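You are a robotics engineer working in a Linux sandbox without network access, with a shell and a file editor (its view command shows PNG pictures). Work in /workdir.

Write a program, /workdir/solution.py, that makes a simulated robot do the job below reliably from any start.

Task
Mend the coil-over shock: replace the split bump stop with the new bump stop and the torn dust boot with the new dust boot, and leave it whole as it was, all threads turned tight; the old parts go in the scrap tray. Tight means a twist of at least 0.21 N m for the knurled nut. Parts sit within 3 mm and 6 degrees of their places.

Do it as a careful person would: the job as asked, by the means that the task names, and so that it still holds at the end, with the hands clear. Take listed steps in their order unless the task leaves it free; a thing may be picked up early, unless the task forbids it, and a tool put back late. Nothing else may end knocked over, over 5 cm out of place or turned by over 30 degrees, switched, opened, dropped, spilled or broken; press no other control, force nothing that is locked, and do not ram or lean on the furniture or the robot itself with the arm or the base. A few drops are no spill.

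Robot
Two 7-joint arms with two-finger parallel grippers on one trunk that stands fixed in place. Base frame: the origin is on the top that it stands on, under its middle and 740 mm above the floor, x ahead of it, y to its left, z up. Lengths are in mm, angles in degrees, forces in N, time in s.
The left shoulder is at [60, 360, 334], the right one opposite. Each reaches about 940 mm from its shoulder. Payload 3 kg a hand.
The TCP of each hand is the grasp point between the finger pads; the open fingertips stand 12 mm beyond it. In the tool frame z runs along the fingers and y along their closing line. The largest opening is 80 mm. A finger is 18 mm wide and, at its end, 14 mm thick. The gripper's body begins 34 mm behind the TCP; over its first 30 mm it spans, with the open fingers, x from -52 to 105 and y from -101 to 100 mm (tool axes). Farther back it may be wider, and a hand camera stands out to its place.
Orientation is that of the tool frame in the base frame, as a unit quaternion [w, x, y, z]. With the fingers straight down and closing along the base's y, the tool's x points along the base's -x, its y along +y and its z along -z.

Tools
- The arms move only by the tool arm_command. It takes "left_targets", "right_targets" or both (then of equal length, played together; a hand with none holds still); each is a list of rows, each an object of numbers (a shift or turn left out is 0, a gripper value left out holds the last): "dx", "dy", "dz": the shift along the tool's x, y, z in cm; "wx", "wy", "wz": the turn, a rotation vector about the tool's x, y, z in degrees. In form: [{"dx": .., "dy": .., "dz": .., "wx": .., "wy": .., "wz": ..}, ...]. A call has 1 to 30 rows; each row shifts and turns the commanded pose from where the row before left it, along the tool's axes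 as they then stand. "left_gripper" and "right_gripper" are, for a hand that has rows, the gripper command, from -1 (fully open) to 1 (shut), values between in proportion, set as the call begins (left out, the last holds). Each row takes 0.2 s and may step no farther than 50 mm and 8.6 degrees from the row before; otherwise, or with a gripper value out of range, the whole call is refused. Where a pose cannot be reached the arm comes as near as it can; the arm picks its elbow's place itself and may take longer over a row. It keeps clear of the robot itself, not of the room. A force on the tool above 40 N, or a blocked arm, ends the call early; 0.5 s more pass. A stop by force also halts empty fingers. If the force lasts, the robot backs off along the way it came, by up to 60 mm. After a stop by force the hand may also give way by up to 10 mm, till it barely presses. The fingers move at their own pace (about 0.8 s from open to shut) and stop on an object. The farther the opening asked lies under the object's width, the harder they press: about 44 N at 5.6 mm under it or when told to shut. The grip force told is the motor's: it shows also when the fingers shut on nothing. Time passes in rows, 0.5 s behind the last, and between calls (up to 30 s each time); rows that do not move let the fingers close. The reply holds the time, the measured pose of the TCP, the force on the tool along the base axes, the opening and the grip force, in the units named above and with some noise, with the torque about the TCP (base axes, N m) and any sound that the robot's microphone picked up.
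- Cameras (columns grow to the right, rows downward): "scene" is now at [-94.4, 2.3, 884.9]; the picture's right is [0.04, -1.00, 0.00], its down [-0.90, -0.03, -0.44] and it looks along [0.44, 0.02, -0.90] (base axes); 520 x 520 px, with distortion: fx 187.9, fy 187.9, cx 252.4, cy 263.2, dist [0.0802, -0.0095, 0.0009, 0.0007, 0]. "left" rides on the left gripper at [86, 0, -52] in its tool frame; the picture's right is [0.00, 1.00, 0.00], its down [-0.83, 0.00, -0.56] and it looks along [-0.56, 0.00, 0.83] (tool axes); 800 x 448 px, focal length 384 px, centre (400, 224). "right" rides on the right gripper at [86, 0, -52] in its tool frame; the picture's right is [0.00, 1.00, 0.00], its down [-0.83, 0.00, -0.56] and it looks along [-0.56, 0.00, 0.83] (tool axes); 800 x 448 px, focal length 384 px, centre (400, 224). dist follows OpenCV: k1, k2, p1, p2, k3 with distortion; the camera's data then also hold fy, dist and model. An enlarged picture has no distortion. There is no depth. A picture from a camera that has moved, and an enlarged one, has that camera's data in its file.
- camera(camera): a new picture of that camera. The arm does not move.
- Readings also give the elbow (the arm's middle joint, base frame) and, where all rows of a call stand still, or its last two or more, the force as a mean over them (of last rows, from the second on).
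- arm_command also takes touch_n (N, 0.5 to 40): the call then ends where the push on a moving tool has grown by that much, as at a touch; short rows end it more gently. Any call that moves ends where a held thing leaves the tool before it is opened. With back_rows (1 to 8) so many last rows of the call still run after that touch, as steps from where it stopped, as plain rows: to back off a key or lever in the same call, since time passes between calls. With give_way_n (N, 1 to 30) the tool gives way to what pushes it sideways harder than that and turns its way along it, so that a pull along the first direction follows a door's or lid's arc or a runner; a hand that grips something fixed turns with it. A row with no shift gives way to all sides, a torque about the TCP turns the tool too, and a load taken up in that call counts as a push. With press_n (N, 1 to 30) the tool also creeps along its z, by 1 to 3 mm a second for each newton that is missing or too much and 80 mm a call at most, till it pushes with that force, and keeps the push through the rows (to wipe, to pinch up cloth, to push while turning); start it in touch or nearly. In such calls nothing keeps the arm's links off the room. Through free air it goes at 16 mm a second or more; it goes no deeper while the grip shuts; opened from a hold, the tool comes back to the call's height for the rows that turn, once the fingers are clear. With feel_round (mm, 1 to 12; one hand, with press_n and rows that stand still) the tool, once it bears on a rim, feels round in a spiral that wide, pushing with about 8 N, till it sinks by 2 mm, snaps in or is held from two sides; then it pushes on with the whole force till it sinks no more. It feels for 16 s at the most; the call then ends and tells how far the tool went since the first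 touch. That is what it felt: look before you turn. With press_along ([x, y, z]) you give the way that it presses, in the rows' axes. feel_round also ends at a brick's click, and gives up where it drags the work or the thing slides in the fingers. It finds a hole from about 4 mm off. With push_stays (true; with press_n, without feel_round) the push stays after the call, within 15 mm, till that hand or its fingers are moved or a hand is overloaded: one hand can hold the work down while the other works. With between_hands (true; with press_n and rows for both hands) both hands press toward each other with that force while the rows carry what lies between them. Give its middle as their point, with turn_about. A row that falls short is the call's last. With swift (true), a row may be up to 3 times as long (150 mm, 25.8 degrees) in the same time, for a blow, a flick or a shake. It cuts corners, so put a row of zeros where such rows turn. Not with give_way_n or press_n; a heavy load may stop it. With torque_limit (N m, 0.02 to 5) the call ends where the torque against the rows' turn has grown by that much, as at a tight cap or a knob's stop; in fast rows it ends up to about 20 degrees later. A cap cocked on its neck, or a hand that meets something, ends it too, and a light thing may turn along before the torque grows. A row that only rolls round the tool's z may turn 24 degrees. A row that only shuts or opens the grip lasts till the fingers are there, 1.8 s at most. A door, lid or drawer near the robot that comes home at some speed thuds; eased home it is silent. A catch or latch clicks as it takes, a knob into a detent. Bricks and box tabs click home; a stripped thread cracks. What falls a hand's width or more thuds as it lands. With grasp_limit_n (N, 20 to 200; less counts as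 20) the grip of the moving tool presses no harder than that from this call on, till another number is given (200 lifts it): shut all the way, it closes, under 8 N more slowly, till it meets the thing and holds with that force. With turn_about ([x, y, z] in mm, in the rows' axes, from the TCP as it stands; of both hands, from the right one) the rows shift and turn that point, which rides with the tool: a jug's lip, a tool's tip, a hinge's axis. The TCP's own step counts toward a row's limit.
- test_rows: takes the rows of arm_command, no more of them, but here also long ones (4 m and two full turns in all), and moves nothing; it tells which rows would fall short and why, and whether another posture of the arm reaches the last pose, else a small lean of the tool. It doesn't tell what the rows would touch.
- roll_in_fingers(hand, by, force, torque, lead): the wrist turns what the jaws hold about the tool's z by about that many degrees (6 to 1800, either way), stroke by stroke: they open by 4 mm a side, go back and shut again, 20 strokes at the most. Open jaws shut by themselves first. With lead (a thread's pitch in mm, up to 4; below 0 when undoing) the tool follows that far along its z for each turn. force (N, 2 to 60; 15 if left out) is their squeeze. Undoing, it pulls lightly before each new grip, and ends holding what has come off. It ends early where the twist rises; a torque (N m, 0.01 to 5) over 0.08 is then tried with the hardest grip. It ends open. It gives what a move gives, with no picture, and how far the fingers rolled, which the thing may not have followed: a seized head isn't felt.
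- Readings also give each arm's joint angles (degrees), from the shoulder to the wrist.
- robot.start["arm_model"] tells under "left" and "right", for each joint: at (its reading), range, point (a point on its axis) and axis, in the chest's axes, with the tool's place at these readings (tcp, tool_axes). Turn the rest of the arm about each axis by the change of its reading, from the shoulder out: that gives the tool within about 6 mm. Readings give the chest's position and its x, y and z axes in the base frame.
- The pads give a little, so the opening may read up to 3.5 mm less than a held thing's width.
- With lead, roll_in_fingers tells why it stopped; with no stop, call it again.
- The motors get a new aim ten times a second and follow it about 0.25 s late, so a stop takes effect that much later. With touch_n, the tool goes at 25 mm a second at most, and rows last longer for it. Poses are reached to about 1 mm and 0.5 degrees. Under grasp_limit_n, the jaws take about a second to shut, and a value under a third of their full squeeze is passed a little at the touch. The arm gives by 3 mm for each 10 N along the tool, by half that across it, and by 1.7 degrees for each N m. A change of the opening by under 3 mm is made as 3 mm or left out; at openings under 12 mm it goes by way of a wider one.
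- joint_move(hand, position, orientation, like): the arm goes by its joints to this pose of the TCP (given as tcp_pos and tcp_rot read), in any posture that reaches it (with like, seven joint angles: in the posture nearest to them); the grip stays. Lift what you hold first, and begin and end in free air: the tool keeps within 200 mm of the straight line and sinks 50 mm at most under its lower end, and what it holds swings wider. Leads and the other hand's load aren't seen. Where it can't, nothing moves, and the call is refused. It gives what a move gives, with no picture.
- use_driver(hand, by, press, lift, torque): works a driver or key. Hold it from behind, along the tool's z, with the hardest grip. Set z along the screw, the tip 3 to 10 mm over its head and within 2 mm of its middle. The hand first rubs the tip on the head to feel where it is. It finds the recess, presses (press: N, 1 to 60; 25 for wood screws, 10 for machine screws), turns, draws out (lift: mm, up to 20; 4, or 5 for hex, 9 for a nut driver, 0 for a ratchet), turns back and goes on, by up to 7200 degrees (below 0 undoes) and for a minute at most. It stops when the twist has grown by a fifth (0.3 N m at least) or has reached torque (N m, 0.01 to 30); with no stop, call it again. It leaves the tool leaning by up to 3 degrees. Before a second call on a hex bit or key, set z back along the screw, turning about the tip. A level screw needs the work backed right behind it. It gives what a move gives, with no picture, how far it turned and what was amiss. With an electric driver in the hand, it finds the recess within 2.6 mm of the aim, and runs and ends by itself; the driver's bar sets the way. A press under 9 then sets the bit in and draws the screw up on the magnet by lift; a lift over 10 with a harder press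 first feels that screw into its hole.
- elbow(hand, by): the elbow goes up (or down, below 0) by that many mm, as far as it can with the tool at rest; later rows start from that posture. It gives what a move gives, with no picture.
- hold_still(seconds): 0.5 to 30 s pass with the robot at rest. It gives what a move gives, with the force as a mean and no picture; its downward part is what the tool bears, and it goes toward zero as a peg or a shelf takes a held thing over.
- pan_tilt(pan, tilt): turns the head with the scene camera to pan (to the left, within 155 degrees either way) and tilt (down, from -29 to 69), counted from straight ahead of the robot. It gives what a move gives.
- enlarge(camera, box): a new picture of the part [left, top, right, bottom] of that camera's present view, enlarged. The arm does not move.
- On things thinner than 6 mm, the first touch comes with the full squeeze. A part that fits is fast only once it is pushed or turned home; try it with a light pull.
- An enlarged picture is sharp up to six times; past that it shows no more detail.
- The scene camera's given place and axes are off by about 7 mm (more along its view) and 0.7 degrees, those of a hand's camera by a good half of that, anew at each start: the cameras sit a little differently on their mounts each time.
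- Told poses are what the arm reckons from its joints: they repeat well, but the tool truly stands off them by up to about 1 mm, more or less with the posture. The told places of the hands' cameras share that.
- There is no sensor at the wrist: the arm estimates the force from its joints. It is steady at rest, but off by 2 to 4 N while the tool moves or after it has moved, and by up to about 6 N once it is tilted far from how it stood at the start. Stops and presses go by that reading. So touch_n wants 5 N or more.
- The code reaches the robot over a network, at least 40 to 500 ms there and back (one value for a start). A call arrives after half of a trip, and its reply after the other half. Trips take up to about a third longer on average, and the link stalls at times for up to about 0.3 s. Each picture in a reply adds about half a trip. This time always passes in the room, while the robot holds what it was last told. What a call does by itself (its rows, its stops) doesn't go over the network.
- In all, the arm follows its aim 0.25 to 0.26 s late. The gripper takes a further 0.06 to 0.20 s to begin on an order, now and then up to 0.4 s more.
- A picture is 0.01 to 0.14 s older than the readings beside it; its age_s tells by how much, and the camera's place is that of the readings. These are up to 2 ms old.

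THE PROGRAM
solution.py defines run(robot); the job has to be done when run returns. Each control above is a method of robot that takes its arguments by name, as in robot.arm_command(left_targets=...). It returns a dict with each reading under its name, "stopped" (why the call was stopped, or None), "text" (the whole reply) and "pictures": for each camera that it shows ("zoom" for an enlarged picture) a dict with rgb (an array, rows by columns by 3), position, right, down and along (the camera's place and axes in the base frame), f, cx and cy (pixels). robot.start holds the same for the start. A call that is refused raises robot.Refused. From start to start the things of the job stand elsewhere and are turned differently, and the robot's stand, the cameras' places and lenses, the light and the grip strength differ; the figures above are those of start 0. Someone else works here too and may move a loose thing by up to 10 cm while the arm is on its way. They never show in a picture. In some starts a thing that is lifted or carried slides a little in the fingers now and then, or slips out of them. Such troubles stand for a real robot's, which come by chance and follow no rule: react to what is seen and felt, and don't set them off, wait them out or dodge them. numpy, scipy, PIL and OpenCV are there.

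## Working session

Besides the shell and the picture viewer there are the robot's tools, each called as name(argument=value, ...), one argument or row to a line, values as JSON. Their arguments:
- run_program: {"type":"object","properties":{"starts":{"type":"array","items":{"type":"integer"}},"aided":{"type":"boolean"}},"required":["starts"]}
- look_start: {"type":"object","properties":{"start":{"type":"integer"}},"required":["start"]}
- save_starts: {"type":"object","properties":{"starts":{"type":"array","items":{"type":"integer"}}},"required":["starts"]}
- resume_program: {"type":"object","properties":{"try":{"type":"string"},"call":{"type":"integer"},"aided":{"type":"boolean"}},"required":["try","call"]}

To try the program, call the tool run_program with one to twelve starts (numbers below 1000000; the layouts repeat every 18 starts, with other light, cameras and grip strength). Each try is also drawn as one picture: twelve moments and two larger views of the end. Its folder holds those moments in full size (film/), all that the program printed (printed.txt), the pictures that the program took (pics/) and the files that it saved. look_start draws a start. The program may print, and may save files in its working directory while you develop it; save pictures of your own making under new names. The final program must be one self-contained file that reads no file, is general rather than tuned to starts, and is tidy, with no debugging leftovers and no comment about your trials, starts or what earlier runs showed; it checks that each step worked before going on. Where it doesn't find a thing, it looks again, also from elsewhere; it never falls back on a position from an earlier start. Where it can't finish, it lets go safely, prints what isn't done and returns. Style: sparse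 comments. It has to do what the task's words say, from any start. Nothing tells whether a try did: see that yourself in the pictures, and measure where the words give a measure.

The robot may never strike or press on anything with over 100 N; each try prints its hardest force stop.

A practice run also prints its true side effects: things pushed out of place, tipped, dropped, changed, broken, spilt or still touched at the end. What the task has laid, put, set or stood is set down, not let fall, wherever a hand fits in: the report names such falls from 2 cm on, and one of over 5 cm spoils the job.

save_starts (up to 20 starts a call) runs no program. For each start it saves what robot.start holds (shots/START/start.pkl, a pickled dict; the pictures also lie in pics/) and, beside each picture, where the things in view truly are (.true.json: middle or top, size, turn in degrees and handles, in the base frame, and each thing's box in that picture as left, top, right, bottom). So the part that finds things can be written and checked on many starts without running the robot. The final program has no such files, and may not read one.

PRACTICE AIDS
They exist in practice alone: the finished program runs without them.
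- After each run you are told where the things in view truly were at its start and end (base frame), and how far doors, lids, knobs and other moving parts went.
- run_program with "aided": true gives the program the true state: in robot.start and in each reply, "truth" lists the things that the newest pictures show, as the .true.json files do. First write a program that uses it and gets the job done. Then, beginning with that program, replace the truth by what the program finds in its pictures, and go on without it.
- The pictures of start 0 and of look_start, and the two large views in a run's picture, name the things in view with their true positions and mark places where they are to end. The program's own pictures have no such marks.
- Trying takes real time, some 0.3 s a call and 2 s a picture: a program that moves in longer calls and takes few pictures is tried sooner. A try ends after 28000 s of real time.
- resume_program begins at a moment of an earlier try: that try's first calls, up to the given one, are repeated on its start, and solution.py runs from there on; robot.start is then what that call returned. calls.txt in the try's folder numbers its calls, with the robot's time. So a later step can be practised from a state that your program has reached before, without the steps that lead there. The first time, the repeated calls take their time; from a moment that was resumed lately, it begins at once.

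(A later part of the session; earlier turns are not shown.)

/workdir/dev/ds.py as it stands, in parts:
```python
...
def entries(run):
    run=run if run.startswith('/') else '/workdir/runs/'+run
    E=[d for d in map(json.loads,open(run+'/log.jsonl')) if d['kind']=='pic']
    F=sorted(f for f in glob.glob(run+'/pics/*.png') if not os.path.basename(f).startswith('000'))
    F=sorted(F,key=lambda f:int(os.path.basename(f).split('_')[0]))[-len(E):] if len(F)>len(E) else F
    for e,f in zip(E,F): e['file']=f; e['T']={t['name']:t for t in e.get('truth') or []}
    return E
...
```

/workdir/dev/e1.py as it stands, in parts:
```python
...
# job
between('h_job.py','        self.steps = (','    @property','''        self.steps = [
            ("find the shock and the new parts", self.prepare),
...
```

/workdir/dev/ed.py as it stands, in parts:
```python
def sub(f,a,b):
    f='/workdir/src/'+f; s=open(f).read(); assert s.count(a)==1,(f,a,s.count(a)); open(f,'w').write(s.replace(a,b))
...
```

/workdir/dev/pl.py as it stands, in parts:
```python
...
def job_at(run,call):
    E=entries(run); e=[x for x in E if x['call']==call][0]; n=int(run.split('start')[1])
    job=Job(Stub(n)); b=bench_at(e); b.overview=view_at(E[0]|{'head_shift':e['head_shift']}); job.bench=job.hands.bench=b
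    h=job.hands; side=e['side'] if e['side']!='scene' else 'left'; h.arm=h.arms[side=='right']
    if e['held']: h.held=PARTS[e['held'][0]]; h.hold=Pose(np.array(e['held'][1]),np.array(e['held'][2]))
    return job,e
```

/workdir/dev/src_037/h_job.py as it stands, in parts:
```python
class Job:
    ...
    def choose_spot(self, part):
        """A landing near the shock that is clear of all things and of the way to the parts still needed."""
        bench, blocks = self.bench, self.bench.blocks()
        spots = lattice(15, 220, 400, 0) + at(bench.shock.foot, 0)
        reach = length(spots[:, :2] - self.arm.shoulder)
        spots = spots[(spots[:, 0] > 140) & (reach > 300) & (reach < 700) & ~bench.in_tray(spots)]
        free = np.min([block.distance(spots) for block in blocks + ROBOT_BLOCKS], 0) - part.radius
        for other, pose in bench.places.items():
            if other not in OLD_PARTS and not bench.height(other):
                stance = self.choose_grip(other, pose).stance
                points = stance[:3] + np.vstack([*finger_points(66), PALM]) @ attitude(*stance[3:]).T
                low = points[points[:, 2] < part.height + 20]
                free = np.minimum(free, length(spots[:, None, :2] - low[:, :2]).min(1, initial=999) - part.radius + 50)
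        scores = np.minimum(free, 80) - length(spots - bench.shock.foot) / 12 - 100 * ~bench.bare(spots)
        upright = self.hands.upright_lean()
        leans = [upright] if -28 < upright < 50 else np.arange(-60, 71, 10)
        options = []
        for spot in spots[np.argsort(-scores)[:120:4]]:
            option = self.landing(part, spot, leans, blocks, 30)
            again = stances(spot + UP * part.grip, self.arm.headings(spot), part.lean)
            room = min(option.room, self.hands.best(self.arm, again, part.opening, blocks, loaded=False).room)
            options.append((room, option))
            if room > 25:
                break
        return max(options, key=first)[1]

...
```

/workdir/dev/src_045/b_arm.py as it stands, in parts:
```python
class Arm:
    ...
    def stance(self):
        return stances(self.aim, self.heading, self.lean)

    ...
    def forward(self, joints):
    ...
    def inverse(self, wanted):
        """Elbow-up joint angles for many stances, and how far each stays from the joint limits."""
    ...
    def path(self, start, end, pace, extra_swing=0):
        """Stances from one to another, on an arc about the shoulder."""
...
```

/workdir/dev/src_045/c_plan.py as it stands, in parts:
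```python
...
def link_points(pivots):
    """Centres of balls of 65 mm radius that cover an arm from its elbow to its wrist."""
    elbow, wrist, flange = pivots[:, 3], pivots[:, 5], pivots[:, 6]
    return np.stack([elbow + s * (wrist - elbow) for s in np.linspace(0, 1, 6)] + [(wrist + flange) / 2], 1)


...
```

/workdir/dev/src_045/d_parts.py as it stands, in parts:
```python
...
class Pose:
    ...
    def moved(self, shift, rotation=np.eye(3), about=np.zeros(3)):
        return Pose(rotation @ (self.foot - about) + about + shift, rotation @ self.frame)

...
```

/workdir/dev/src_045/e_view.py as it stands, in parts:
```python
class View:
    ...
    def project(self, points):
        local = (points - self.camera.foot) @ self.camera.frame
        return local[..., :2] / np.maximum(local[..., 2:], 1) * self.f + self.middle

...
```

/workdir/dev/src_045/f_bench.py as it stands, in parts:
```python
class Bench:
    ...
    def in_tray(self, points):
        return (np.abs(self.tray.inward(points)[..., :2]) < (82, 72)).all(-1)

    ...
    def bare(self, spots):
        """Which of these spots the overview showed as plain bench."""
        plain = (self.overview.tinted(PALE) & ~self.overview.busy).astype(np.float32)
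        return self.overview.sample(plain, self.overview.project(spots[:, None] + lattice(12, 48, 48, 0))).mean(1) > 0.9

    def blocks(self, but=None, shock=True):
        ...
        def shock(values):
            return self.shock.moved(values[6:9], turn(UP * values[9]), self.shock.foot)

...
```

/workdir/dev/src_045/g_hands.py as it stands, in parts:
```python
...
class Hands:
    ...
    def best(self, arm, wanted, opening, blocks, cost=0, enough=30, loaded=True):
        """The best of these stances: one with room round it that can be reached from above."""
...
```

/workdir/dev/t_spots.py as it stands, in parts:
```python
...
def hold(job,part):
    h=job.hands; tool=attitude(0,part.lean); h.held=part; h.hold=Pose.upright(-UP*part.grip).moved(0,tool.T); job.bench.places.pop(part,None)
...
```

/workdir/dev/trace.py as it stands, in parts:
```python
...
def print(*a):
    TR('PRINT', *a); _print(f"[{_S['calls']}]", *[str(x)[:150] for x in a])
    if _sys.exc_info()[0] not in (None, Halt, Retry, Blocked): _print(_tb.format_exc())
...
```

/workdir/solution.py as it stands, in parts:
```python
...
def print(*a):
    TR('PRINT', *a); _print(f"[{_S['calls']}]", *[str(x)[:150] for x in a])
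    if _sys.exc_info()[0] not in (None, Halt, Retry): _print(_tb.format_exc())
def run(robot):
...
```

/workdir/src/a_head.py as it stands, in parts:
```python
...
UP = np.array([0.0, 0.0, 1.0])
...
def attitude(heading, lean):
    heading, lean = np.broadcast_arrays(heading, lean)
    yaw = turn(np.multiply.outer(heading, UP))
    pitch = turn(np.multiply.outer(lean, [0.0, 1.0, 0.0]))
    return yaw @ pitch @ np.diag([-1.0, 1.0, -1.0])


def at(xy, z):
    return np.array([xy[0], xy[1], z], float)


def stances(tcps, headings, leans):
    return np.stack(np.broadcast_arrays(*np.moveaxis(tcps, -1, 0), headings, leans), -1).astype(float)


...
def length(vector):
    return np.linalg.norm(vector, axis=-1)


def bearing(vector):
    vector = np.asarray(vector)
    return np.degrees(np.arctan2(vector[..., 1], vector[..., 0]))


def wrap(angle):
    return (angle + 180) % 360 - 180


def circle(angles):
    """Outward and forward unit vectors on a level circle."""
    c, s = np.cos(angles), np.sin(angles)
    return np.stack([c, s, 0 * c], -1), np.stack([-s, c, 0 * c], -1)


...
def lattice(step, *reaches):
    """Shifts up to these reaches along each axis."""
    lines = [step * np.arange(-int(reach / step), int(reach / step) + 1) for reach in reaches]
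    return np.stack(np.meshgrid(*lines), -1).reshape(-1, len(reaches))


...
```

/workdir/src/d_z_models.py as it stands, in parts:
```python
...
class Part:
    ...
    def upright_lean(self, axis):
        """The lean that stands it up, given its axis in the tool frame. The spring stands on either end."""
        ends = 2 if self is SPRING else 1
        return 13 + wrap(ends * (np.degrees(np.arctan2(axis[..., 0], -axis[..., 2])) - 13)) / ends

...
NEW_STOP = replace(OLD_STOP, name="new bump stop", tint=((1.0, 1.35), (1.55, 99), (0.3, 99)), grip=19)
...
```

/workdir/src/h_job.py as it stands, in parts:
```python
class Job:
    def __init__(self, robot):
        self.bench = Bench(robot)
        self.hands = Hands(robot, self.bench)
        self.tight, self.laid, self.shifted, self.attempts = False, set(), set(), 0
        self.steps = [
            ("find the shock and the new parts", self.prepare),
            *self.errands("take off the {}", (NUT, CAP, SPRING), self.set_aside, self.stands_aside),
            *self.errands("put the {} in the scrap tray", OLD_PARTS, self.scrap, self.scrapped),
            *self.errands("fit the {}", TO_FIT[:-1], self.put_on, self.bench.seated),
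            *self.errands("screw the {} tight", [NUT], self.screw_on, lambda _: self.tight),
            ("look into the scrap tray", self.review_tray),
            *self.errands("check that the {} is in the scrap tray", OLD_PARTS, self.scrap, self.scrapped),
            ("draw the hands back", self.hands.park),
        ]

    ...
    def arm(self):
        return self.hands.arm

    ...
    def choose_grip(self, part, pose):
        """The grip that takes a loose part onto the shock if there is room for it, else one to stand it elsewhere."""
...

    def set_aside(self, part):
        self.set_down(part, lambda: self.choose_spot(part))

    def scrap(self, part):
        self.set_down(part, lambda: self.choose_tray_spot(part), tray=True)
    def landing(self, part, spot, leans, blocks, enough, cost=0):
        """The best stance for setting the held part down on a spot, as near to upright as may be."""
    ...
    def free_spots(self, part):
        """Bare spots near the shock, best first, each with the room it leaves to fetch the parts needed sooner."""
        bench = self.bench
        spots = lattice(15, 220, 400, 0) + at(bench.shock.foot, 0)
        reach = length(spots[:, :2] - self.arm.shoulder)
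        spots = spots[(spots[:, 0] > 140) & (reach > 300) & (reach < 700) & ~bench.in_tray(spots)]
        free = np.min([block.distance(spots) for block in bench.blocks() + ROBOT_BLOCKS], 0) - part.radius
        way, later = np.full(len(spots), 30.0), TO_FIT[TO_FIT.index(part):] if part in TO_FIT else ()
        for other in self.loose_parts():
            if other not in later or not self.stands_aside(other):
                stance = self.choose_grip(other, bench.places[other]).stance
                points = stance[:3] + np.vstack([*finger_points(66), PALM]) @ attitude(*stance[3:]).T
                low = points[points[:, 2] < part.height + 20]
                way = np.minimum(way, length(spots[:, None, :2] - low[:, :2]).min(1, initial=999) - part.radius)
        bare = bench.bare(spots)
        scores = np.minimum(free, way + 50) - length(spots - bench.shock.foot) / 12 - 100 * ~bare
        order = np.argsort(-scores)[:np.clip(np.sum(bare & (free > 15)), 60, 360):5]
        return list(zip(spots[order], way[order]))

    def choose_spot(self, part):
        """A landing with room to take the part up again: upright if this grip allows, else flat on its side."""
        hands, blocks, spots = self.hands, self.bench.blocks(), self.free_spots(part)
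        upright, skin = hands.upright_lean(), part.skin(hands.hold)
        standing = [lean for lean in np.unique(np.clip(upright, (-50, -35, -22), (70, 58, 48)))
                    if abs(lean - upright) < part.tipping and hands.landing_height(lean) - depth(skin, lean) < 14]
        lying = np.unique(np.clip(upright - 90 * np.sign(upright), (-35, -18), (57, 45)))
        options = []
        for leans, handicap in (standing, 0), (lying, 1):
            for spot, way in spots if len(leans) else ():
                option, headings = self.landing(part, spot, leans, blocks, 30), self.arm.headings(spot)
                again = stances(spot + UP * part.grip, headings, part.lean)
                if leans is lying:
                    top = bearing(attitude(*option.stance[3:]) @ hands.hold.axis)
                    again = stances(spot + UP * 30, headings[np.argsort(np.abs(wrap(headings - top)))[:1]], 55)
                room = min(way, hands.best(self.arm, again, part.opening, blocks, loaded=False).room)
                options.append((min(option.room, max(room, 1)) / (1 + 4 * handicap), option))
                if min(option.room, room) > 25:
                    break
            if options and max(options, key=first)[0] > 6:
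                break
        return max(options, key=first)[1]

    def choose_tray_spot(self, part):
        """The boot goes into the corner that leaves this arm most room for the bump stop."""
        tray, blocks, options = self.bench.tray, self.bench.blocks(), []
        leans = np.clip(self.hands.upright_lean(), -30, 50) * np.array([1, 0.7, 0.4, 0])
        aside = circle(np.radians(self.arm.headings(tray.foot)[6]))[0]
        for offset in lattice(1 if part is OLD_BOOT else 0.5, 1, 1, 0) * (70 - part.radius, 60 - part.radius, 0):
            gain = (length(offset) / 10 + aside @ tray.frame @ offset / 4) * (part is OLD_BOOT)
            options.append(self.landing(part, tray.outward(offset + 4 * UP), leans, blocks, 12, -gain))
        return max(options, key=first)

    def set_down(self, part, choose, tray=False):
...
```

run_program(
  starts=[213,218,202,203,207,214,209,216],
  aided=true,
)

```text
start 213: the program ran to its end; ended at 932 s after 464 calls; force stops 0; side effects: none; picture: runs/047_start213/film.png
truly, at the start (base frame, mm): new bump stop middle [248.0, -112.0, 13.0], turned -60.0 degrees; new dust boot middle [464.0, 35.0, 44.0], turned -88.0 degrees; coil spring middle [280.0, 0.0, 114.0], turned -90.0 degrees; spring top cap middle [280.0, 0.0, 169.0], turned -90.0 degrees; knurled nut middle [280.0, 0.0, 188.0], turned -90.0 degrees; torn dust boot middle [280.0, 0.0, 106.0], turned -90.0 degrees; w scrap top [191.0, 193.0, 4.0], turned -118.0 degrees
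truly, at the end (base frame, mm): new dust boot middle [280.0, 0.0, 105.0], turned -108.0 degrees; coil spring middle [280.0, 0.0, 114.0], turned -90.0 degrees; spring top cap middle [280.0, -1.0, 168.0], turned -90.0 degrees; knurled nut middle [280.0, 0.0, 187.0], turned -30.0 degrees; split bump stop middle [201.0, 158.0, 17.0], turned -92.0 degrees; torn dust boot middle [143.0, 168.0, 48.0], turned -127.0 degrees; w scrap top [191.0, 194.0, 4.0], turned -118.0 degrees
[292] Trying again to fit the coil spring: it is not where it was
[464] Done: the shock has its new bump stop and dust boot, and the old ones are in the scrap tray.
[464] calls 464 robot s 926.8 cpu s 69

start 218: the program ran to its end; ended at 1295 s after 894 calls; force stops 0; side effects: none; picture: runs/047_start218/film.png
truly, at the start (base frame, mm): new bump stop middle [294.0, -158.0, 13.0], turned -107.0 degrees; new dust boot middle [258.0, -394.0, 44.0], turned 56.0 degrees; coil spring middle [230.0, -50.0, 114.0], turned -90.0 degrees; spring top cap middle [230.0, -50.0, 169.0], turned -90.0 degrees; knurled nut middle [230.0, -50.0, 188.0], turned -90.0 degrees; w scrap top [327.0, 198.0, 4.0], turned -57.0 degrees; leaflet middle [469.0, -224.0, 133.0], turned -83.0 degrees; scrap tray middle [327.0, 198.0, 18.0], turned -57.0 degrees
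truly, at the end (base frame, mm): new bump stop middle [411.0, 69.0, 13.0], turned -55.0 degrees; new dust boot middle [258.0, -394.0, 44.0], turned 56.0 degrees; coil spring middle [215.0, -215.0, 49.0], turned -117.0 degrees; spring top cap middle [245.0, 70.0, 11.0], turned 120.0 degrees; knurled nut middle [439.0, 340.0, 8.0], turned 73.0 degrees; split bump stop middle [348.0, 211.0, 17.0], turned -86.0 degrees; torn dust boot middle [282.0, 210.0, 48.0], turned -92.0 degrees; w scrap top [327.0, 199.0, 4.0], turned -57.0 degrees
[221] Moving the coil spring first, in order to fit the new bump stop
Traceback (most recent call last):
  File "solution.py", line 1241, in carry_out
    step()
    ~~~~^^
  File "solution.py", line 1798, in wrapped
    r = f(self, *a, **k)
  File "solution.py", line 1299, in bring
    self.take_off(part) if self.bench.height(part) else self.pick_up(part)
                                                        ~~~~~~~~~~~~^^^^^^
  File "solution.py", line 1798, in wrapped
    r = f(self, *a, **k)
  File "solution.py", line 1412, in pick_up
    self.make_room(part, option.room)
    ~~~~~~~~~~~~~~^^^^^^^^^^^^^^^^^^^
  File "solution.py", line 1453, in make_room
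    raise Blocked(other)
<run_path>.Blocked: Part(name='coil spring', shape=<<run_path>.Coil object at 0x7fe674989a90>, tint=((1.45, 99), (0.7, 1.2), (0, 99)), height=98, radius=29, seat=65, grip=97, waist=86, width=58, lean=0, force=25, tipping=22, soft=False)

[889] Stopped: too many attempts to fit the new bump stop. Not done: fit the new bump stop; fit the new dust boot; fit the coil spring; fit the spring top cap; screw the knurled nut tight; look into the scrap tray; chec
[894] calls 894 robot s 1294.8 cpu s 278

start 202: the program ran to its end; ended at 1032 s after 527 calls; force stops 0; side effects: none; picture: runs/047_start202/film.png
truly, at the start (base frame, mm): new bump stop middle [457.0, 63.0, 13.0], turned 19.0 degrees; new dust boot middle [278.0, -192.0, 44.0], turned -31.0 degrees; coil spring middle [330.0, 0.0, 114.0], turned -90.0 degrees; spring top cap middle [330.0, 0.0, 169.0], turned -90.0 degrees; knurled nut middle [330.0, 0.0, 188.0], turned -90.0 degrees; torn dust boot middle [330.0, 0.0, 106.0], turned -90.0 degrees; w scrap top [433.0, 284.0, 4.0], turned -120.0 degrees; leaflet middle [601.0, -142.0, 133.0], turned -90.0 degrees
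truly, at the end (base frame, mm): new dust boot middle [330.0, 0.0, 106.0], turned -33.0 degrees; coil spring middle [330.0, 1.0, 114.0], turned -90.0 degrees; spring top cap middle [330.0, 0.0, 168.0], turned -91.0 degrees; knurled nut middle [330.0, 0.0, 187.0], turned -175.0 degrees; split bump stop middle [467.0, 296.0, 17.0], turned -16.0 degrees; torn dust boot middle [383.0, 264.0, 48.0], turned -55.0 degrees
[209] Moving the coil spring first, in order to fit the new bump stop
Traceback (most recent call last):
  File "solution.py", line 1241, in carry_out
    step()
    ~~~~^^
  File "solution.py", line 1798, in wrapped
    r = f(self, *a, **k)
  File "solution.py", line 1299, in bring
    self.take_off(part) if self.bench.height(part) else self.pick_up(part)
                                                        ~~~~~~~~~~~~^^^^^^
  File "solution.py", line 1798, in wrapped
    r = f(self, *a, **k)
  File "solution.py", line 1412, in pick_up
    self.make_room(part, option.room)
    ~~~~~~~~~~~~~~^^^^^^^^^^^^^^^^^^^
  File "solution.py", line 1453, in make_room
    raise Blocked(other)
<run_path>.Blocked: Part(name='coil spring', shape=<<run_path>.Coil object at 0x7fa33eeb5a90>, tint=((1.45, 99), (0.7, 1.2), (0, 99)), height=98, radius=29, seat=65, grip=97, waist=86, width=58, lean=0, force=25, tipping=22, soft=False)

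[341] Trying again to fit the coil spring: it is not where it was
[527] Done: the shock has its new bump stop and dust boot, and the old ones are in the scrap tray.
[527] calls 527 robot s 1032.3 cpu s 98

start 203: the program ran to its end; ended at 962 s after 462 calls; force stops 0; side effects: none; picture: runs/047_start203/film.png
truly, at the start (base frame, mm): new bump stop middle [214.0, -341.0, 13.0], turned -20.0 degrees; new dust boot middle [311.0, -220.0, 44.0], turned -64.0 degrees; coil spring middle [280.0, -50.0, 114.0], turned -90.0 degrees; spring top cap middle [280.0, -50.0, 169.0], turned -90.0 degrees; knurled nut middle [280.0, -50.0, 188.0], turned -90.0 degrees; torn dust boot middle [280.0, -50.0, 106.0], turned -90.0 degrees; w scrap top [225.0, 117.0, 4.0], turned -54.0 degrees; leaflet middle [526.0, -234.0, 133.0], turned -100.0 degrees
truly, at the end (base frame, mm): new dust boot middle [280.0, -50.0, 106.0], turned -63.0 degrees; coil spring middle [280.0, -50.0, 114.0], turned -88.0 degrees; spring top cap middle [281.0, -50.0, 168.0], turned -91.0 degrees; knurled nut middle [280.0, -50.0, 187.0], turned 22.0 degrees; split bump stop middle [226.0, 117.0, 17.0], turned -92.0 degrees; torn dust boot middle [172.0, 132.0, 48.0], turned -107.0 degrees; w scrap top [225.0, 117.0, 4.0], turned -54.0 degrees
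[209] Moving the coil spring first, in order to fit the new bump stop
Traceback (most recent call last):
  File "solution.py", line 1241, in carry_out
    step()
    ~~~~^^
  File "solution.py", line 1798, in wrapped
    r = f(self, *a, **k)
  File "solution.py", line 1299, in bring
    self.take_off(part) if self.bench.height(part) else self.pick_up(part)
                                                        ~~~~~~~~~~~~^^^^^^
  File "solution.py", line 1798, in wrapped
    r = f(self, *a, **k)
  File "solution.py", line 1412, in pick_up
    self.make_room(part, option.room)
    ~~~~~~~~~~~~~~^^^^^^^^^^^^^^^^^^^
  File "solution.py", line 1453, in make_room
    raise Blocked(other)
<run_path>.Blocked: Part(name='coil spring', shape=<<run_path>.Coil object at 0x7f2b43185a90>, tint=((1.45, 99), (0.7, 1.2), (0, 99)), height=98, radius=29, seat=65, grip=97, waist=86, width=58, lean=0, force=25, tipping=22, soft=False)

[462] Done: the shock has its new bump stop and dust boot, and the old ones are in the scrap tray.
[462] calls 462 robot s 956.2 cpu s 69

start 207: the program ran to its end; ended at 883 s after 521 calls; force stops 0; side effects: none; picture: runs/047_start207/film.png
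truly, at the start (base frame, mm): new bump stop middle [465.0, -147.0, 13.0], turned -26.0 degrees; new dust boot middle [340.0, -341.0, 44.0], turned -3.0 degrees; coil spring middle [330.0, -100.0, 114.0], turned -90.0 degrees; spring top cap middle [330.0, -100.0, 169.0], turned -90.0 degrees; knurled nut middle [330.0, -100.0, 188.0], turned -90.0 degrees; torn dust boot middle [330.0, -100.0, 106.0], turned -90.0 degrees; w scrap top [271.0, 207.0, 4.0], turned -100.0 degrees; leaflet middle [614.0, -350.0, 133.0], turned -90.0 degrees
truly, at the end (base frame, mm): new dust boot middle [330.0, -100.0, 106.0], turned -6.0 degrees; coil spring middle [330.0, -100.0, 114.0], turned -91.0 degrees; spring top cap middle [330.0, -100.0, 168.0], turned -85.0 degrees; knurled nut middle [330.0, -100.0, 187.0], turned -42.0 degrees; split bump stop middle [274.0, 208.0, 17.0], turned -84.0 degrees; torn dust boot middle [231.0, 169.0, 48.0], turned -91.0 degrees; leaflet middle [614.0, -350.0, 133.0], turned -90.0 degrees
[213] Moving the coil spring first, in order to fit the new bump stop
Traceback (most recent call last):
  File "solution.py", line 1241, in carry_out
    step()
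    ~~~~^^
  File "solution.py", line 1798, in wrapped
    r = f(self, *a, **k)
  File "solution.py", line 1299, in bring
    self.take_off(part) if self.bench.height(part) else self.pick_up(part)
                                                        ~~~~~~~~~~~~^^^^^^
  File "solution.py", line 1798, in wrapped
    r = f(self, *a, **k)
  File "solution.py", line 1412, in pick_up
    self.make_room(part, option.room)
    ~~~~~~~~~~~~~~^^^^^^^^^^^^^^^^^^^
  File "solution.py", line 1453, in make_room
    raise Blocked(other)
<run_path>.Blocked: Part(name='coil spring', shape=<<run_path>.Coil object at 0x7f5a2cb95a90>, tint=((1.45, 99), (0.7, 1.2), (0, 99)), height=98, radius=29, seat=65, grip=97, waist=86, width=58, lean=0, force=25, tipping=22, soft=False)

[521] Done: the shock has its new bump stop and dust boot, and the old ones are in the scrap tray.
[521] calls 521 robot s 883.4 cpu s 75

start 214: the program ran to its end; ended at 1049 s after 599 calls; force stops 0; side effects: none; picture: runs/047_start214/film.png
truly, at the start (base frame, mm): new dust boot middle [207.0, -240.0, 44.0], turned 157.0 degrees; coil spring middle [280.0, -150.0, 114.0], turned -90.0 degrees; spring top cap middle [280.0, -150.0, 169.0], turned -90.0 degrees; knurled nut middle [280.0, -150.0, 188.0], turned -90.0 degrees; torn dust boot middle [280.0, -150.0, 106.0], turned -90.0 degrees; w scrap top [175.0, 139.0, 4.0], turned -83.0 degrees; leaflet middle [528.0, -373.0, 133.0], turned -99.0 degrees
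truly, at the end (base frame, mm): new dust boot middle [280.0, -150.0, 106.0], turned -142.0 degrees; coil spring middle [280.0, -149.0, 114.0], turned -87.0 degrees; spring top cap middle [280.0, -150.0, 168.0], turned -127.0 degrees; knurled nut middle [280.0, -150.0, 187.0], turned 125.0 degrees; split bump stop middle [199.0, 143.0, 17.0], turned -90.0 degrees; torn dust boot middle [148.0, 96.0, 48.0], turned -104.0 degrees; w scrap top [175.0, 140.0, 4.0], turned -83.0 degrees; leaflet middle [528.0, -373.0, 133.0], turned -99.0 degrees
[222] Moving the coil spring first, in order to fit the new bump stop
Traceback (most recent call last):
  File "solution.py", line 1241, in carry_out
    step()
    ~~~~^^
  File "solution.py", line 1798, in wrapped
    r = f(self, *a, **k)
  File "solution.py", line 1299, in bring
    self.take_off(part) if self.bench.height(part) else self.pick_up(part)
                                                        ~~~~~~~~~~~~^^^^^^
  File "solution.py", line 1798, in wrapped
    r = f(self, *a, **k)
  File "solution.py", line 1412, in pick_up
    self.make_room(part, option.room)
    ~~~~~~~~~~~~~~^^^^^^^^^^^^^^^^^^^
  File "solution.py", line 1453, in make_room
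    raise Blocked(other)
<run_path>.Blocked: Part(name='coil spring', shape=<<run_path>.Coil object at 0x7f9e09eada90>, tint=((1.45, 99), (0.7, 1.2), (0, 99)), height=98, radius=29, seat=65, grip=97, waist=86, width=58, lean=0, force=25, tipping=22, soft=False)

[236]    [236] heard: thud
[237] Trying again to move the coil spring: it slipped out of the fingers
[442]    [442] heard: thud
[443] Trying again to screw the knurled nut tight: it slipped out of the fingers
[599] Done: the shock has its new bump stop and dust boot, and the old ones are in the scrap tray.
[599] calls 599 robot s 1045.6 cpu s 141

start 209: the program ran to its end; ended at 897 s after 474 calls; force stops 0; side effects: none; picture: runs/047_start209/film.png
truly, at the start (base frame, mm): new bump stop middle [426.0, 144.0, 13.0], turned -11.0 degrees; new dust boot middle [329.0, -145.0, 44.0], turned -166.0 degrees; coil spring middle [330.0, 100.0, 114.0], turned -90.0 degrees; spring top cap middle [330.0, 100.0, 169.0], turned -90.0 degrees; knurled nut middle [330.0, 100.0, 188.0], turned -90.0 degrees; torn dust boot middle [330.0, 100.0, 106.0], turned -90.0 degrees; w scrap top [343.0, 288.0, 4.0], turned -98.0 degrees; leaflet middle [573.0, -95.0, 133.0], turned -87.0 degrees; scrap tray middle [343.0, 288.0, 18.0], turned -98.0 degrees
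truly, at the end (base frame, mm): new dust boot middle [330.0, 100.0, 106.0], turned -166.0 degrees; coil spring middle [331.0, 100.0, 114.0], turned -91.0 degrees; spring top cap middle [330.0, 101.0, 168.0], turned -90.0 degrees; knurled nut middle [330.0, 100.0, 187.0], turned -61.0 degrees; split bump stop middle [368.0, 285.0, 17.0], turned -92.0 degrees; torn dust boot middle [306.0, 254.0, 48.0], turned -89.0 degrees
[474] Done: the shock has its new bump stop and dust boot, and the old ones are in the scrap tray.
[474] calls 474 robot s 892.6 cpu s 108

start 216: the program ran to its end; ended at 803 s after 469 calls; force stops 0; side effects: none; picture: runs/047_start216/film.png
truly, at the start (base frame, mm): new bump stop middle [294.0, -146.0, 13.0], turned 115.0 degrees; new dust boot middle [152.0, -3.0, 44.0], turned -106.0 degrees; coil spring middle [280.0, -50.0, 114.0], turned -90.0 degrees; spring top cap middle [280.0, -50.0, 169.0], turned -90.0 degrees; knurled nut middle [280.0, -50.0, 188.0], turned -90.0 degrees; w scrap top [242.0, 172.0, 4.0], turned -52.0 degrees; leaflet middle [517.0, -319.0, 133.0], turned -98.0 degrees
truly, at the end (base frame, mm): new dust boot middle [280.0, -50.0, 106.0], turned -105.0 degrees; coil spring middle [280.0, -50.0, 114.0], turned -90.0 degrees; spring top cap middle [280.0, -50.0, 168.0], turned -90.0 degrees; knurled nut middle [280.0, -50.0, 187.0], turned 34.0 degrees; split bump stop middle [261.0, 187.0, 17.0], turned -63.0 degrees; torn dust boot middle [195.0, 184.0, 48.0], turned -108.0 degrees; w scrap top [242.0, 172.0, 4.0], turned -52.0 degrees
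[212] Moving the coil spring first, in order to fit the new bump stop
Traceback (most recent call last):
  File "solution.py", line 1241, in carry_out
    step()
    ~~~~^^
  File "solution.py", line 1798, in wrapped
    r = f(self, *a, **k)
  File "solution.py", line 1299, in bring
    self.take_off(part) if self.bench.height(part) else self.pick_up(part)
                                                        ~~~~~~~~~~~~^^^^^^
  File "solution.py", line 1798, in wrapped
    r = f(self, *a, **k)
  File "solution.py", line 1412, in pick_up
    self.make_room(part, option.room)
    ~~~~~~~~~~~~~~^^^^^^^^^^^^^^^^^^^
  File "solution.py", line 1453, in make_room
    raise Blocked(other)
<run_path>.Blocked: Part(name='coil spring', shape=<<run_path>.Coil object at 0x7fbad9f89a90>, tint=((1.45, 99), (0.7, 1.2), (0, 99)), height=98, radius=29, seat=65, grip=97, waist=86, width=58, lean=0, force=25, tipping=22, soft=False)

[469] Done: the shock has its new bump stop and dust boot, and the old ones are in the scrap tray.
[469] calls 469 robot s 803.2 cpu s 65
```

```bash
cd /workdir; sed -i 's/not in (None, Halt, Retry)/not in (None, Halt, Retry, Blocked)/' dev/trace.py; grep -n -E "INJECT|=====" runs/047_start218/trace.txt | cut -c1-160; awk -F'[][ ]' '$2>=221 && $2<=345' runs/047_start218/trace.txt | grep -v -E "  see |cpu" | cut -c1-175 | head -90
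```

```text
11:[37 66s] ===== take off the knurled nut
33:[116 198s] ===== take off the spring top cap
48:[140 234s] ===== take off the coil spring
60:[160 257s] INJECT blocking new bump stop -3.36 [223.18, -159.14, 96.08, -142.53, 0.11]
68:[171 275s] ===== put the torn dust boot in the scrap tray
85:[197 322s] ===== put the split bump stop in the scrap tray
98:[221 357s] ===== fit the new bump stop
104:[221 357s] ===== move the coil spring
127:[248 405s] ===== fit the new bump stop
[221 357s] ===== fit the new bump stop
[221 357s] pick_up new bump stop
[221 357s]   choose_grip new bump stop right [294.24, -159.03, 15.64, -19.4, 23.0] room -5.25 open 54
[221 357s]   choose_grip new bump stop right [294.24, -159.03, 13.31, -9.4, 2.0] room 13.98 open 54
[221 357s]   choose_grip coil spring left [223.52, -159.04, 96.93, -122.51, 0.0] room 23.08 open 80
[221 357s] PRINT Moving the coil spring first, in order to fit the new bump stop
[221 357s] ===== move the coil spring
[221 357s] pick_up coil spring
[221 357s]   choose_grip coil spring left [223.52, -159.04, 96.93, -122.51, 0.0] room 23.08 open 80
[221 357s] use left
[229 378s]   choose_grip coil spring left [223.69, -159.33, 96.86, -122.5, 0.0] room 22.72 open 80
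[231 380s]   choose_grip coil spring left [223.68, -159.04, 96.96, -122.49, 0.0] room 22.59 open 80
[235 386s]   hold coil spring w 57.8 [-0.03, 0.0, 47.9] lean -0.04 at [223.7, -158.9, 49.4] tilt 0 err [0.7, -0.9, 0.4] truetilt 0
[237 388s]   hold coil spring w 57.8 [-0.09, 0.06, 47.94] lean -0.12 at [223.2, -159.2, 74.3] tilt 0 err [0.2, -0.2, 0.3] truetilt 0
[237 388s] set_down coil spring
[237 388s]   choose_grip new dust boot left [257.81, -395.49, 72.97, 24.68, 43.0] room 25.14 open 66
[237 388s]   choose_grip new bump stop right [294.46, -158.83, 13.31, -9.4, 2.0] room 14.08 open 54
[237 388s]   choose_spot coil spring left [215.07, -215.29, 96.72, -124.92, -0.12] room 3.73 open 69
[241 398s]   hold coil spring w 57.8 [-0.04, 0.04, 47.92] lean -0.15 at [214.3, -214.9, 158.5] tilt 0 err [0.3, -0.9, 0.5] truetilt 0
[244 400s]   hold coil spring w 57.8 [-0.13, 0.08, 47.94] lean -0.07 at [214.3, -215.2, 70.8] tilt 0 err [0.3, -0.2, 0.8] truetilt 0
[245 403s] stop: stopped in row 14 (left hand): the force on the tool changed by as muc | set_aside/set_down/lower/move
[248 405s] ===== fit the new bump stop
[248 405s] pick_up new bump stop
[248 405s]   choose_grip new bump stop left [294.46, -158.83, 15.05, -15.68, 16.0] room 7.87 open 54
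[251 412s]   choose_grip new bump stop left [293.39, -158.6, 15.05, -15.77, 16.0] room 8.79 open 54
[253 417s]   choose_grip new bump stop left [294.31, -158.76, 15.05, -15.69, 16.0] room 7.99 open 54
[257 428s]   hold new bump stop w 27.6 [-1.69, 0.03, 2.05] lean 15.73 at [295.1, -159.3, 12.3] tilt 0 err [1.1, -1.3, -0.7] truetilt 0
[260 431s]   hold new bump stop w 27.3 [-1.3, 0.02, 1.81] lean 15.77 at [293.9, -158.8, 37.8] tilt 0 err [0.9, -0.8, -0.2] truetilt 0
[260 431s] put_on new bump stop
[260 431s] set_down new bump stop
[260 431s]   choose_spot new bump stop left [409.54, 68.93, 15.11, 50.31, 15.77] room 8.91 open 43
[264 440s]   hold new bump stop w 27.3 [-1.34, 0.05, 1.81] lean 15.91 at [410.2, 70.0, 122.8] tilt 0 err [1.2, -0.0, -0.2] truetilt 0
[267 442s]   hold new bump stop w 27.3 [-1.28, 0.09, 1.76] lean 15.97 at [410.5, 69.6, 34.7] tilt 0 err [0.5, -0.4, -0.3] truetilt 0
[271 447s] pick_up new bump stop
[271 447s]   choose_grip new bump stop left [409.57, 68.96, 13.74, -49.78, -5.0] room 22.54 open 54
[276 456s]   choose_grip new bump stop left [409.59, 68.96, 13.74, -49.78, -5.0] room 22.54 open 54
[279 461s]   choose_grip new bump stop left [409.91, 68.53, 13.74, -49.79, -5.0] room 22.09 open 54
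[283 471s]   hold new bump stop w 26.9 [-1.25, 0.32, 0.35] lean -5.03 at [410.6, 68.3, 13.3] tilt 0 err [1.6, -1.7, 0.3] truetilt 1
[285 473s]   hold new bump stop w 26.9 [0.84, 0.2, -0.66] lean -5.48 at [408.9, 70.0, 39.3] tilt 0 err [-0.1, -0.0, 1.3] truetilt 1
[285 473s] put_on new bump stop
[285 473s] set_down new bump stop
[285 473s]   choose_spot new bump stop left [410.44, 68.71, 13.81, -49.69, -5.48] room 23.07 open 43
[289 479s]   hold new bump stop w 26.9 [5.2, 0.72, -4.75] lean -5.66 at [407.9, 73.2, 128.4] tilt 6 err [-3.1, 3.2, 5.4] truetilt 5
[295 483s]   hold new bump stop w 26.9 [5.2, 0.72, -4.75] lean -5.66 at [406.9, 73.5, 39.9] tilt 0 err [-3.1, 4.5, 4.9] truetilt 1
[302 491s] pick_up new bump stop
[302 491s]   choose_grip new bump stop left [410.72, 68.39, 13.74, -49.74, -5.0] room 21.87 open 54
[306 497s]   choose_grip new bump stop left [410.45, 68.66, 13.74, -49.74, -5.0] room 22.16 open 54
[309 502s]   choose_grip new bump stop left [410.7, 68.13, 13.74, -49.77, -5.0] room 21.62 open 54
[313 511s]   hold new bump stop w 26.9 [-1.03, -0.04, 0.53] lean -5.01 at [411.1, 67.7, 13.3] tilt 0 err [0.1, -2.3, 0.3] truetilt 0
[315 513s]   hold new bump stop w 26.7 [1.23, 0.09, -0.57] lean -5.5 at [409.6, 69.8, 39.2] tilt 0 err [-0.4, -0.2, 1.2] truetilt 0
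[315 513s] put_on new bump stop
[315 513s] set_down new bump stop
[315 513s]   choose_spot new bump stop left [410.77, 68.49, 13.81, -49.69, -5.5] room 22.85 open 43
[319 519s]   hold new bump stop w 26.7 [5.18, 0.35, -4.49] lean -5.71 at [407.8, 72.7, 128.5] tilt 6 err [-3.2, 3.7, 5.5] truetilt 5
[325 522s]   hold new bump stop w 26.7 [5.7, 0.17, -4.81] lean -5.78 at [406.8, 73.4, 40.2] tilt 0 err [-3.2, 4.4, 5.2] truetilt 0
[332 530s] pick_up new bump stop
[332 530s]   choose_grip new bump stop left [410.89, 68.33, 13.74, -49.74, -5.0] room 21.79 open 54
[336 536s]   choose_grip new bump stop left [410.95, 68.89, 13.74, -49.68, -5.0] room 22.35 open 54
[339 541s]   choose_grip new bump stop left [410.89, 68.65, 13.74, -49.71, -5.0] room 22.12 open 54
[343 551s]   hold new bump stop w 26.8 [-0.56, -0.03, 0.28] lean -5.03 at [411.1, 68.1, 13.4] tilt 0 err [1.1, -1.9, 0.4] truetilt 0
[345 552s]   hold new bump stop w 26.6 [1.41, 0.02, -0.63] lean -5.46 at [409.8, 70.4, 39.2] tilt 0 err [-0.2, 0.4, 1.2] truetilt 0
[345 552s] put_on new bump stop
[345 552s] set_down new bump stop
[345 552s]   choose_spot new bump stop left [410.95, 68.4, 13.81, -49.69, -5.46] room 22.69 open 43
```

```bash
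cd /workdir; python3 - <<'P'
import sys; sys.path.insert(0,'dev')
from ed import *
f='h_job.py'
sub(f,'''        self.tight, self.laid, self.shifted, self.attempts = False, set(), set(), 0
''','''        self.tight, self.attempts = False, 0
        self.laid, self.shifted, self.used_spots = set(), set(), {}
''')
sub(f,'''        spots = lattice(15, 220, 400, 0) + at(bench.shock.foot, 0)
        reach = length(spots[:, :2] - self.arm.shoulder)
        spots = spots[(spots[:, 0] > 140) & (reach > 300) & (reach < 700) & ~bench.in_tray(spots)]
''','''        spots = lattice(15, 300, 480, 0) + at(bench.shock.foot, 0)
        reach = length(spots[:, :2] - self.arm.shoulder)
        spots = spots[(spots[:, 0] > 140) & (reach > 300) & (reach < 700) & ~bench.in_tray(spots)]
        for used in self.used_spots.get(part, ()):
            spots = spots[length(spots[:, :2] - used) > 40]
''')
sub(f,'''    def set_aside(self, part):
        self.set_down(part, lambda: self.choose_spot(part))
''','''    def set_aside(self, part):
        self.set_down(part, lambda: self.choose_spot(part))
        self.used_spots.setdefault(part, []).append(self.bench.places[part].foot[:2])
''')
sub(f,'''                option, headings = self.landing(part, spot, leans, blocks, 30), self.arm.headings(spot)
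                again = stances(spot + UP * part.grip, headings, part.lean)
                if leans is lying:
                    top = bearing(attitude(*option.stance[3:]) @ hands.hold.axis)
                    again = stances(spot + UP * 30, headings[np.argsort(np.abs(wrap(headings - top)))[:1]], 55)
                room = min(way, hands.best(self.arm, again, part.opening, blocks, loaded=False).room)
''','''                option = self.landing(part, spot, leans, blocks, 30)
                top = bearing(attitude(*option.stance[3:]) @ hands.hold.axis) if leans is lying else None
                room = min(way, max(self.room_to_fetch(arm, part, spot, top, blocks) for arm in hands.arms))
''')
sub(f,'''    def choose_tray_spot(self, part):
''','''    def room_to_fetch(self, arm, part, spot, top, blocks):
        """The room for an arm to take a part up well from a spot; top is the way it points if it lies."""
        headings = arm.headings(spot)
        wanted = stances(spot + UP * part.grip, headings, part.lean)
        if top is not None:
            wanted = stances(spot + UP * 30, headings[np.argsort(np.abs(wrap(headings - top)))[:1]], 55)
        room = self.hands.best(arm, wanted, part.opening, blocks, loaded=False).room
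        return room if arm is self.arm else min(room, 20) * (top is None)

    def choose_tray_spot(self, part):
''')
P
cat > /tmp/r218c.py <<'P'
import sys; sys.path.insert(0,'/workdir/dev')
from pl import *
run='047_start218'
E=[e for e in entries(run) if e['held'] and e['held'][0]=='new bump stop']
for e0 in E[1],E[5]:
    job,e=job_at(run,e0['call']); b,h=job.bench,job.hands
    for a in h.arms:
        spot=a.shoulder+(490,a.sign*170); j,_=a.inverse(np.r_[spot,480,bearing(spot-a.shoulder)-a.sign*45,0][None]); tcp,_,piv,_=a.forward(j)
        h.arms[a.side=='left'].in_the_way=np.vstack([link_points(piv)[0],(tcp+piv[:,6])/2,(piv[:,0]+piv[:,3])/2,piv[:,0]+(0,-65*a.sign,10)])
    h.arm.heading=float(bearing(-np.array(e['tool'])[:,0]))
    S=job.free_spots(NEW_STOP); print(e['call'],len(S),round(h.upright_lean()))
    if e0 is E[1]: print(' '.join(f"({s[0]:.0f},{s[1]:.0f}):{job.landing(NEW_STOP,s,[h.upright_lean()],b.blocks(),30).room:.0f}/"+'/'.join(f"{job.room_to_fetch(a,NEW_STOP,s,None,b.blocks()):.0f}" for a in h.arms) for s,w in S))
    t=time.time(); o=job.choose_spot(NEW_STOP); print(o.stance,round(o.room),round(time.time()-t))
    b.places[NEW_STOP]=h.hold.moved(o.stance[:3],attitude(*o.stance[3:])); h.held=None
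    o=job.choose_grip(NEW_STOP,b.places[NEW_STOP]); print(' ->',o.arm.side,o.stance,round(o.room))
ov=b.overview; P=lattice(15,300,480,0)+at(b.shock.foot,0); P=P[P[:,0]>140]; ok=b.bare(P); im=ov.rgb.astype(np.uint8)[:,:,::-1].copy()
for p,k in zip(ov.project(P),ok): cv2.circle(im,tuple(int(v) for v in p),1,(0,200,0) if k else (0,0,255),-1)
cv2.imwrite('/tmp/bare.png',im); print(im.shape)
P
python3 /tmp/r218c.py
```

```text
260 49 16
(485,85):11/17/15 (530,130):33/33/20 (470,85):11/9/7 (530,220):68/69/20 (515,250):51/69/20 (515,220):54/54/19 (455,85):14/6/3 (500,235):39/48/12 (500,70):6/24/20 (425,55):-8/-1/3 (365,415):30/36/-2 (440,55):-11/3/11 (500,220):41/40/5 (500,430):44/50/-100 (455,55):-14/-1/17 (485,115):24/27/8 (455,100):14/15/8 (395,40):-8/3/4 (500,205):39/35/6 (215,-305):-26/-20/-20 (500,55):-7/17/14 (140,-125):-11/-16/-10 (515,400):46/42/6 (170,55):16/-5/8 (290,-260):17/-27/-23 (350,25):2/-1/5 (365,385):28/30/-5 (470,265):28/26/8 (365,25):-4/1/6 (290,-215):-5/-20/-21 (380,25):-12/-8/6 (275,-260):5/-14/-14 (260,-275):-10/-9/-10 (170,-275):-47/-28/-100 (155,-185):-22/-22/3 (170,-170):-18/-22/-0 (305,-275):9/-20/-24 (515,40):-21/4/-2 (155,-245):-51/-31/-100 (185,85):13/2/2 (455,415):35/30/-19 (260,-260):-1/-8/-7 (155,-215):-36/-23/-13 (230,-275):-10/-11/-9 (170,-185):-21/-23/-1 (410,10):-32/-26/-12 (500,325):31/33/14 (185,-260):-40/-20/-20 (425,400):31/32/2
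[528.95 129.61  15.45  -6.13  15.73] 33 0
 -> left [530.01 129.54  19.03  -6.13  42.  ] 33
283 49 -5
[529.51 130.28  13.75 -56.13  -5.03] 39 0
 -> left [530.01 129.53  19.34  -6.13  42.  ] 33
(520, 520, 3)
```

View /tmp/bare.png

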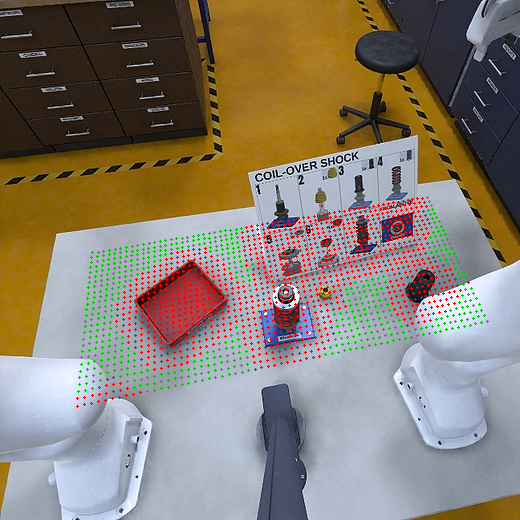

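```bash
cd /workdir; python3 - <<'P'
import sys; sys.path.insert(0,'dev')
from ed import *
f='h_job.py'
sub(f,'''        bare = bench.bare(spots)
        scores = np.minimum(free, way + 50) - length(spots - bench.shock.foot) / 12 - 100 * ~bare
''','''        bare, offsets = bench.bare(spots), spots - bench.shock.foot
        near_edge = (np.abs(offsets[:, :2]) > (220, 400)).any(1)
        scores = np.minimum(free, way + 50) - length(offsets) / 12 - 35 * near_edge - 100 * ~bare
''')
P
python3 /tmp/r218c.py | cut -c1-200
R=($(ls -d runs/042_* runs/044_* runs/041_* | sed 's/runs\///' | awk -F'start' '{k=$2%18; if(!(k in s)){s[k]=1; print}}')); (timeout 500 python3 dev/t_spots.py ${R[@]:0:9} > /tmp/a.txt 2>&1 &); timeout 500 python3 dev/t_spots.py ${R[@]:9} > /tmp/b.txt 2>&1; sleep 45; sort -n /tmp/a.txt /tmp/b.txt; python3 - <<'P'
import json
print([ (l[:140]) for l in open('/workdir/runs/047_start213/trace.txt') if 'stop:' in l and ('lift' in l or 'go/' in l)])
P
```

```text
260 49 16
(440,70):3/3/3 (140,55):2/2/13 (410,70):9/4/4 (140,-170):-19/-21/4 (395,40):-8/3/4 (410,40):-12/-1/7 (140,-125):-11/-16/-10 (170,-155):-18/-22/-9 (485,85):11/17/15 (170,70):23/0/0 (140,-200):-39/-21/9
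[528.95 129.61  15.45  -6.13  15.73] 33 1
 -> left [530.01 129.54  19.03  -6.13  42.  ] 33
283 49 -5
[529.51 130.28  13.75 -56.13  -5.03] 39 1
 -> left [530.01 129.53  19.34  -6.13  42.  ] 33
(520, 520, 3)
0 [17, 7] (414,40)31/72 (474,190)59/72 (489,325)41/72 -> 21 15 41 59 47 24s
1 [22, 35] (344,-280)34/72 (509,395)32/72 (539,275)64/72 -> 22 74 68 36 54 4s
2 [14, 40] (441,340)32/65 (531,250)37/55 (531,115)29/48 -> 17* 40 31 40 32 22s
3 [56, 32] (314,-166)30/72 (479,89)28/72 (509,224)61/72 -> 32 31 61 33 31 2s
4 [12, 33] (209,-29)27/72 (374,-254)35/72 (224,-119)26/72 -> 15* 32 26 38 28 25s
5 [7, 31] (444,100)31/72 (399,220)31/72 (489,325)47/72 -> 7 43 47 31 31 17s
6 [9, 84] (466,89)27/72 (436,209)43/72 (541,314)39/72 -> 23* 63 39 44 33 21s
7 [15, 54] (255,-149)34/72 (330,136)27/72 (210,1)30/72 -> 15* 54 32 25 31 21s
8 [29, 31] (224,-135)27/72 (299,-255)31/72 (539,255)69/72 -> 29 38 69 31 25 4s
9 [3, 47] (479,5)31/72 (194,20)28/72 (449,140)53/72 -> 4* 43 53 28 39 21s
10 [17, 36] (451,120)30/72 (511,240)52/72 (436,375)27/72 -> 17 31 27 50 48 5s
11 [6, 69] (241,-50)37/72 (541,235)40/72 (541,430)68/72 -> 7* 70 68 33 38 18s
12 [30, 34] (301,-199)34/72 (541,341)30/72 (421,236)29/72 -> 30 45 29 30 56 6s
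13 [32, 22] (286,-129)30/72 (496,111)26/72 (496,276)40/72 -> 33 26 40 21 30 4s
14 [20, 42] (344,-139)32/72 (284,-274)31/72 (509,446)57/72 -> 20* 57 57 31 62 24s
15 [27, 28] (384,135)32/72 (294,-255)35/72 (459,240)42/72 -> 27 28 42 35 32 2s
16 [6, -1] (355,1)34/72 (475,-29)32/72 (385,121)37/72 -> 5 7* 37 37 34 42s
17 [19, 22] (299,-280)30/72 (464,110)40/72 (509,245)59/72 -> 22 29 59 41 42 5s
['[270 540s] stop: stopped in row 1 (left hand): the held thing left the tool; the comman | pick_up/lift/move\n']
```

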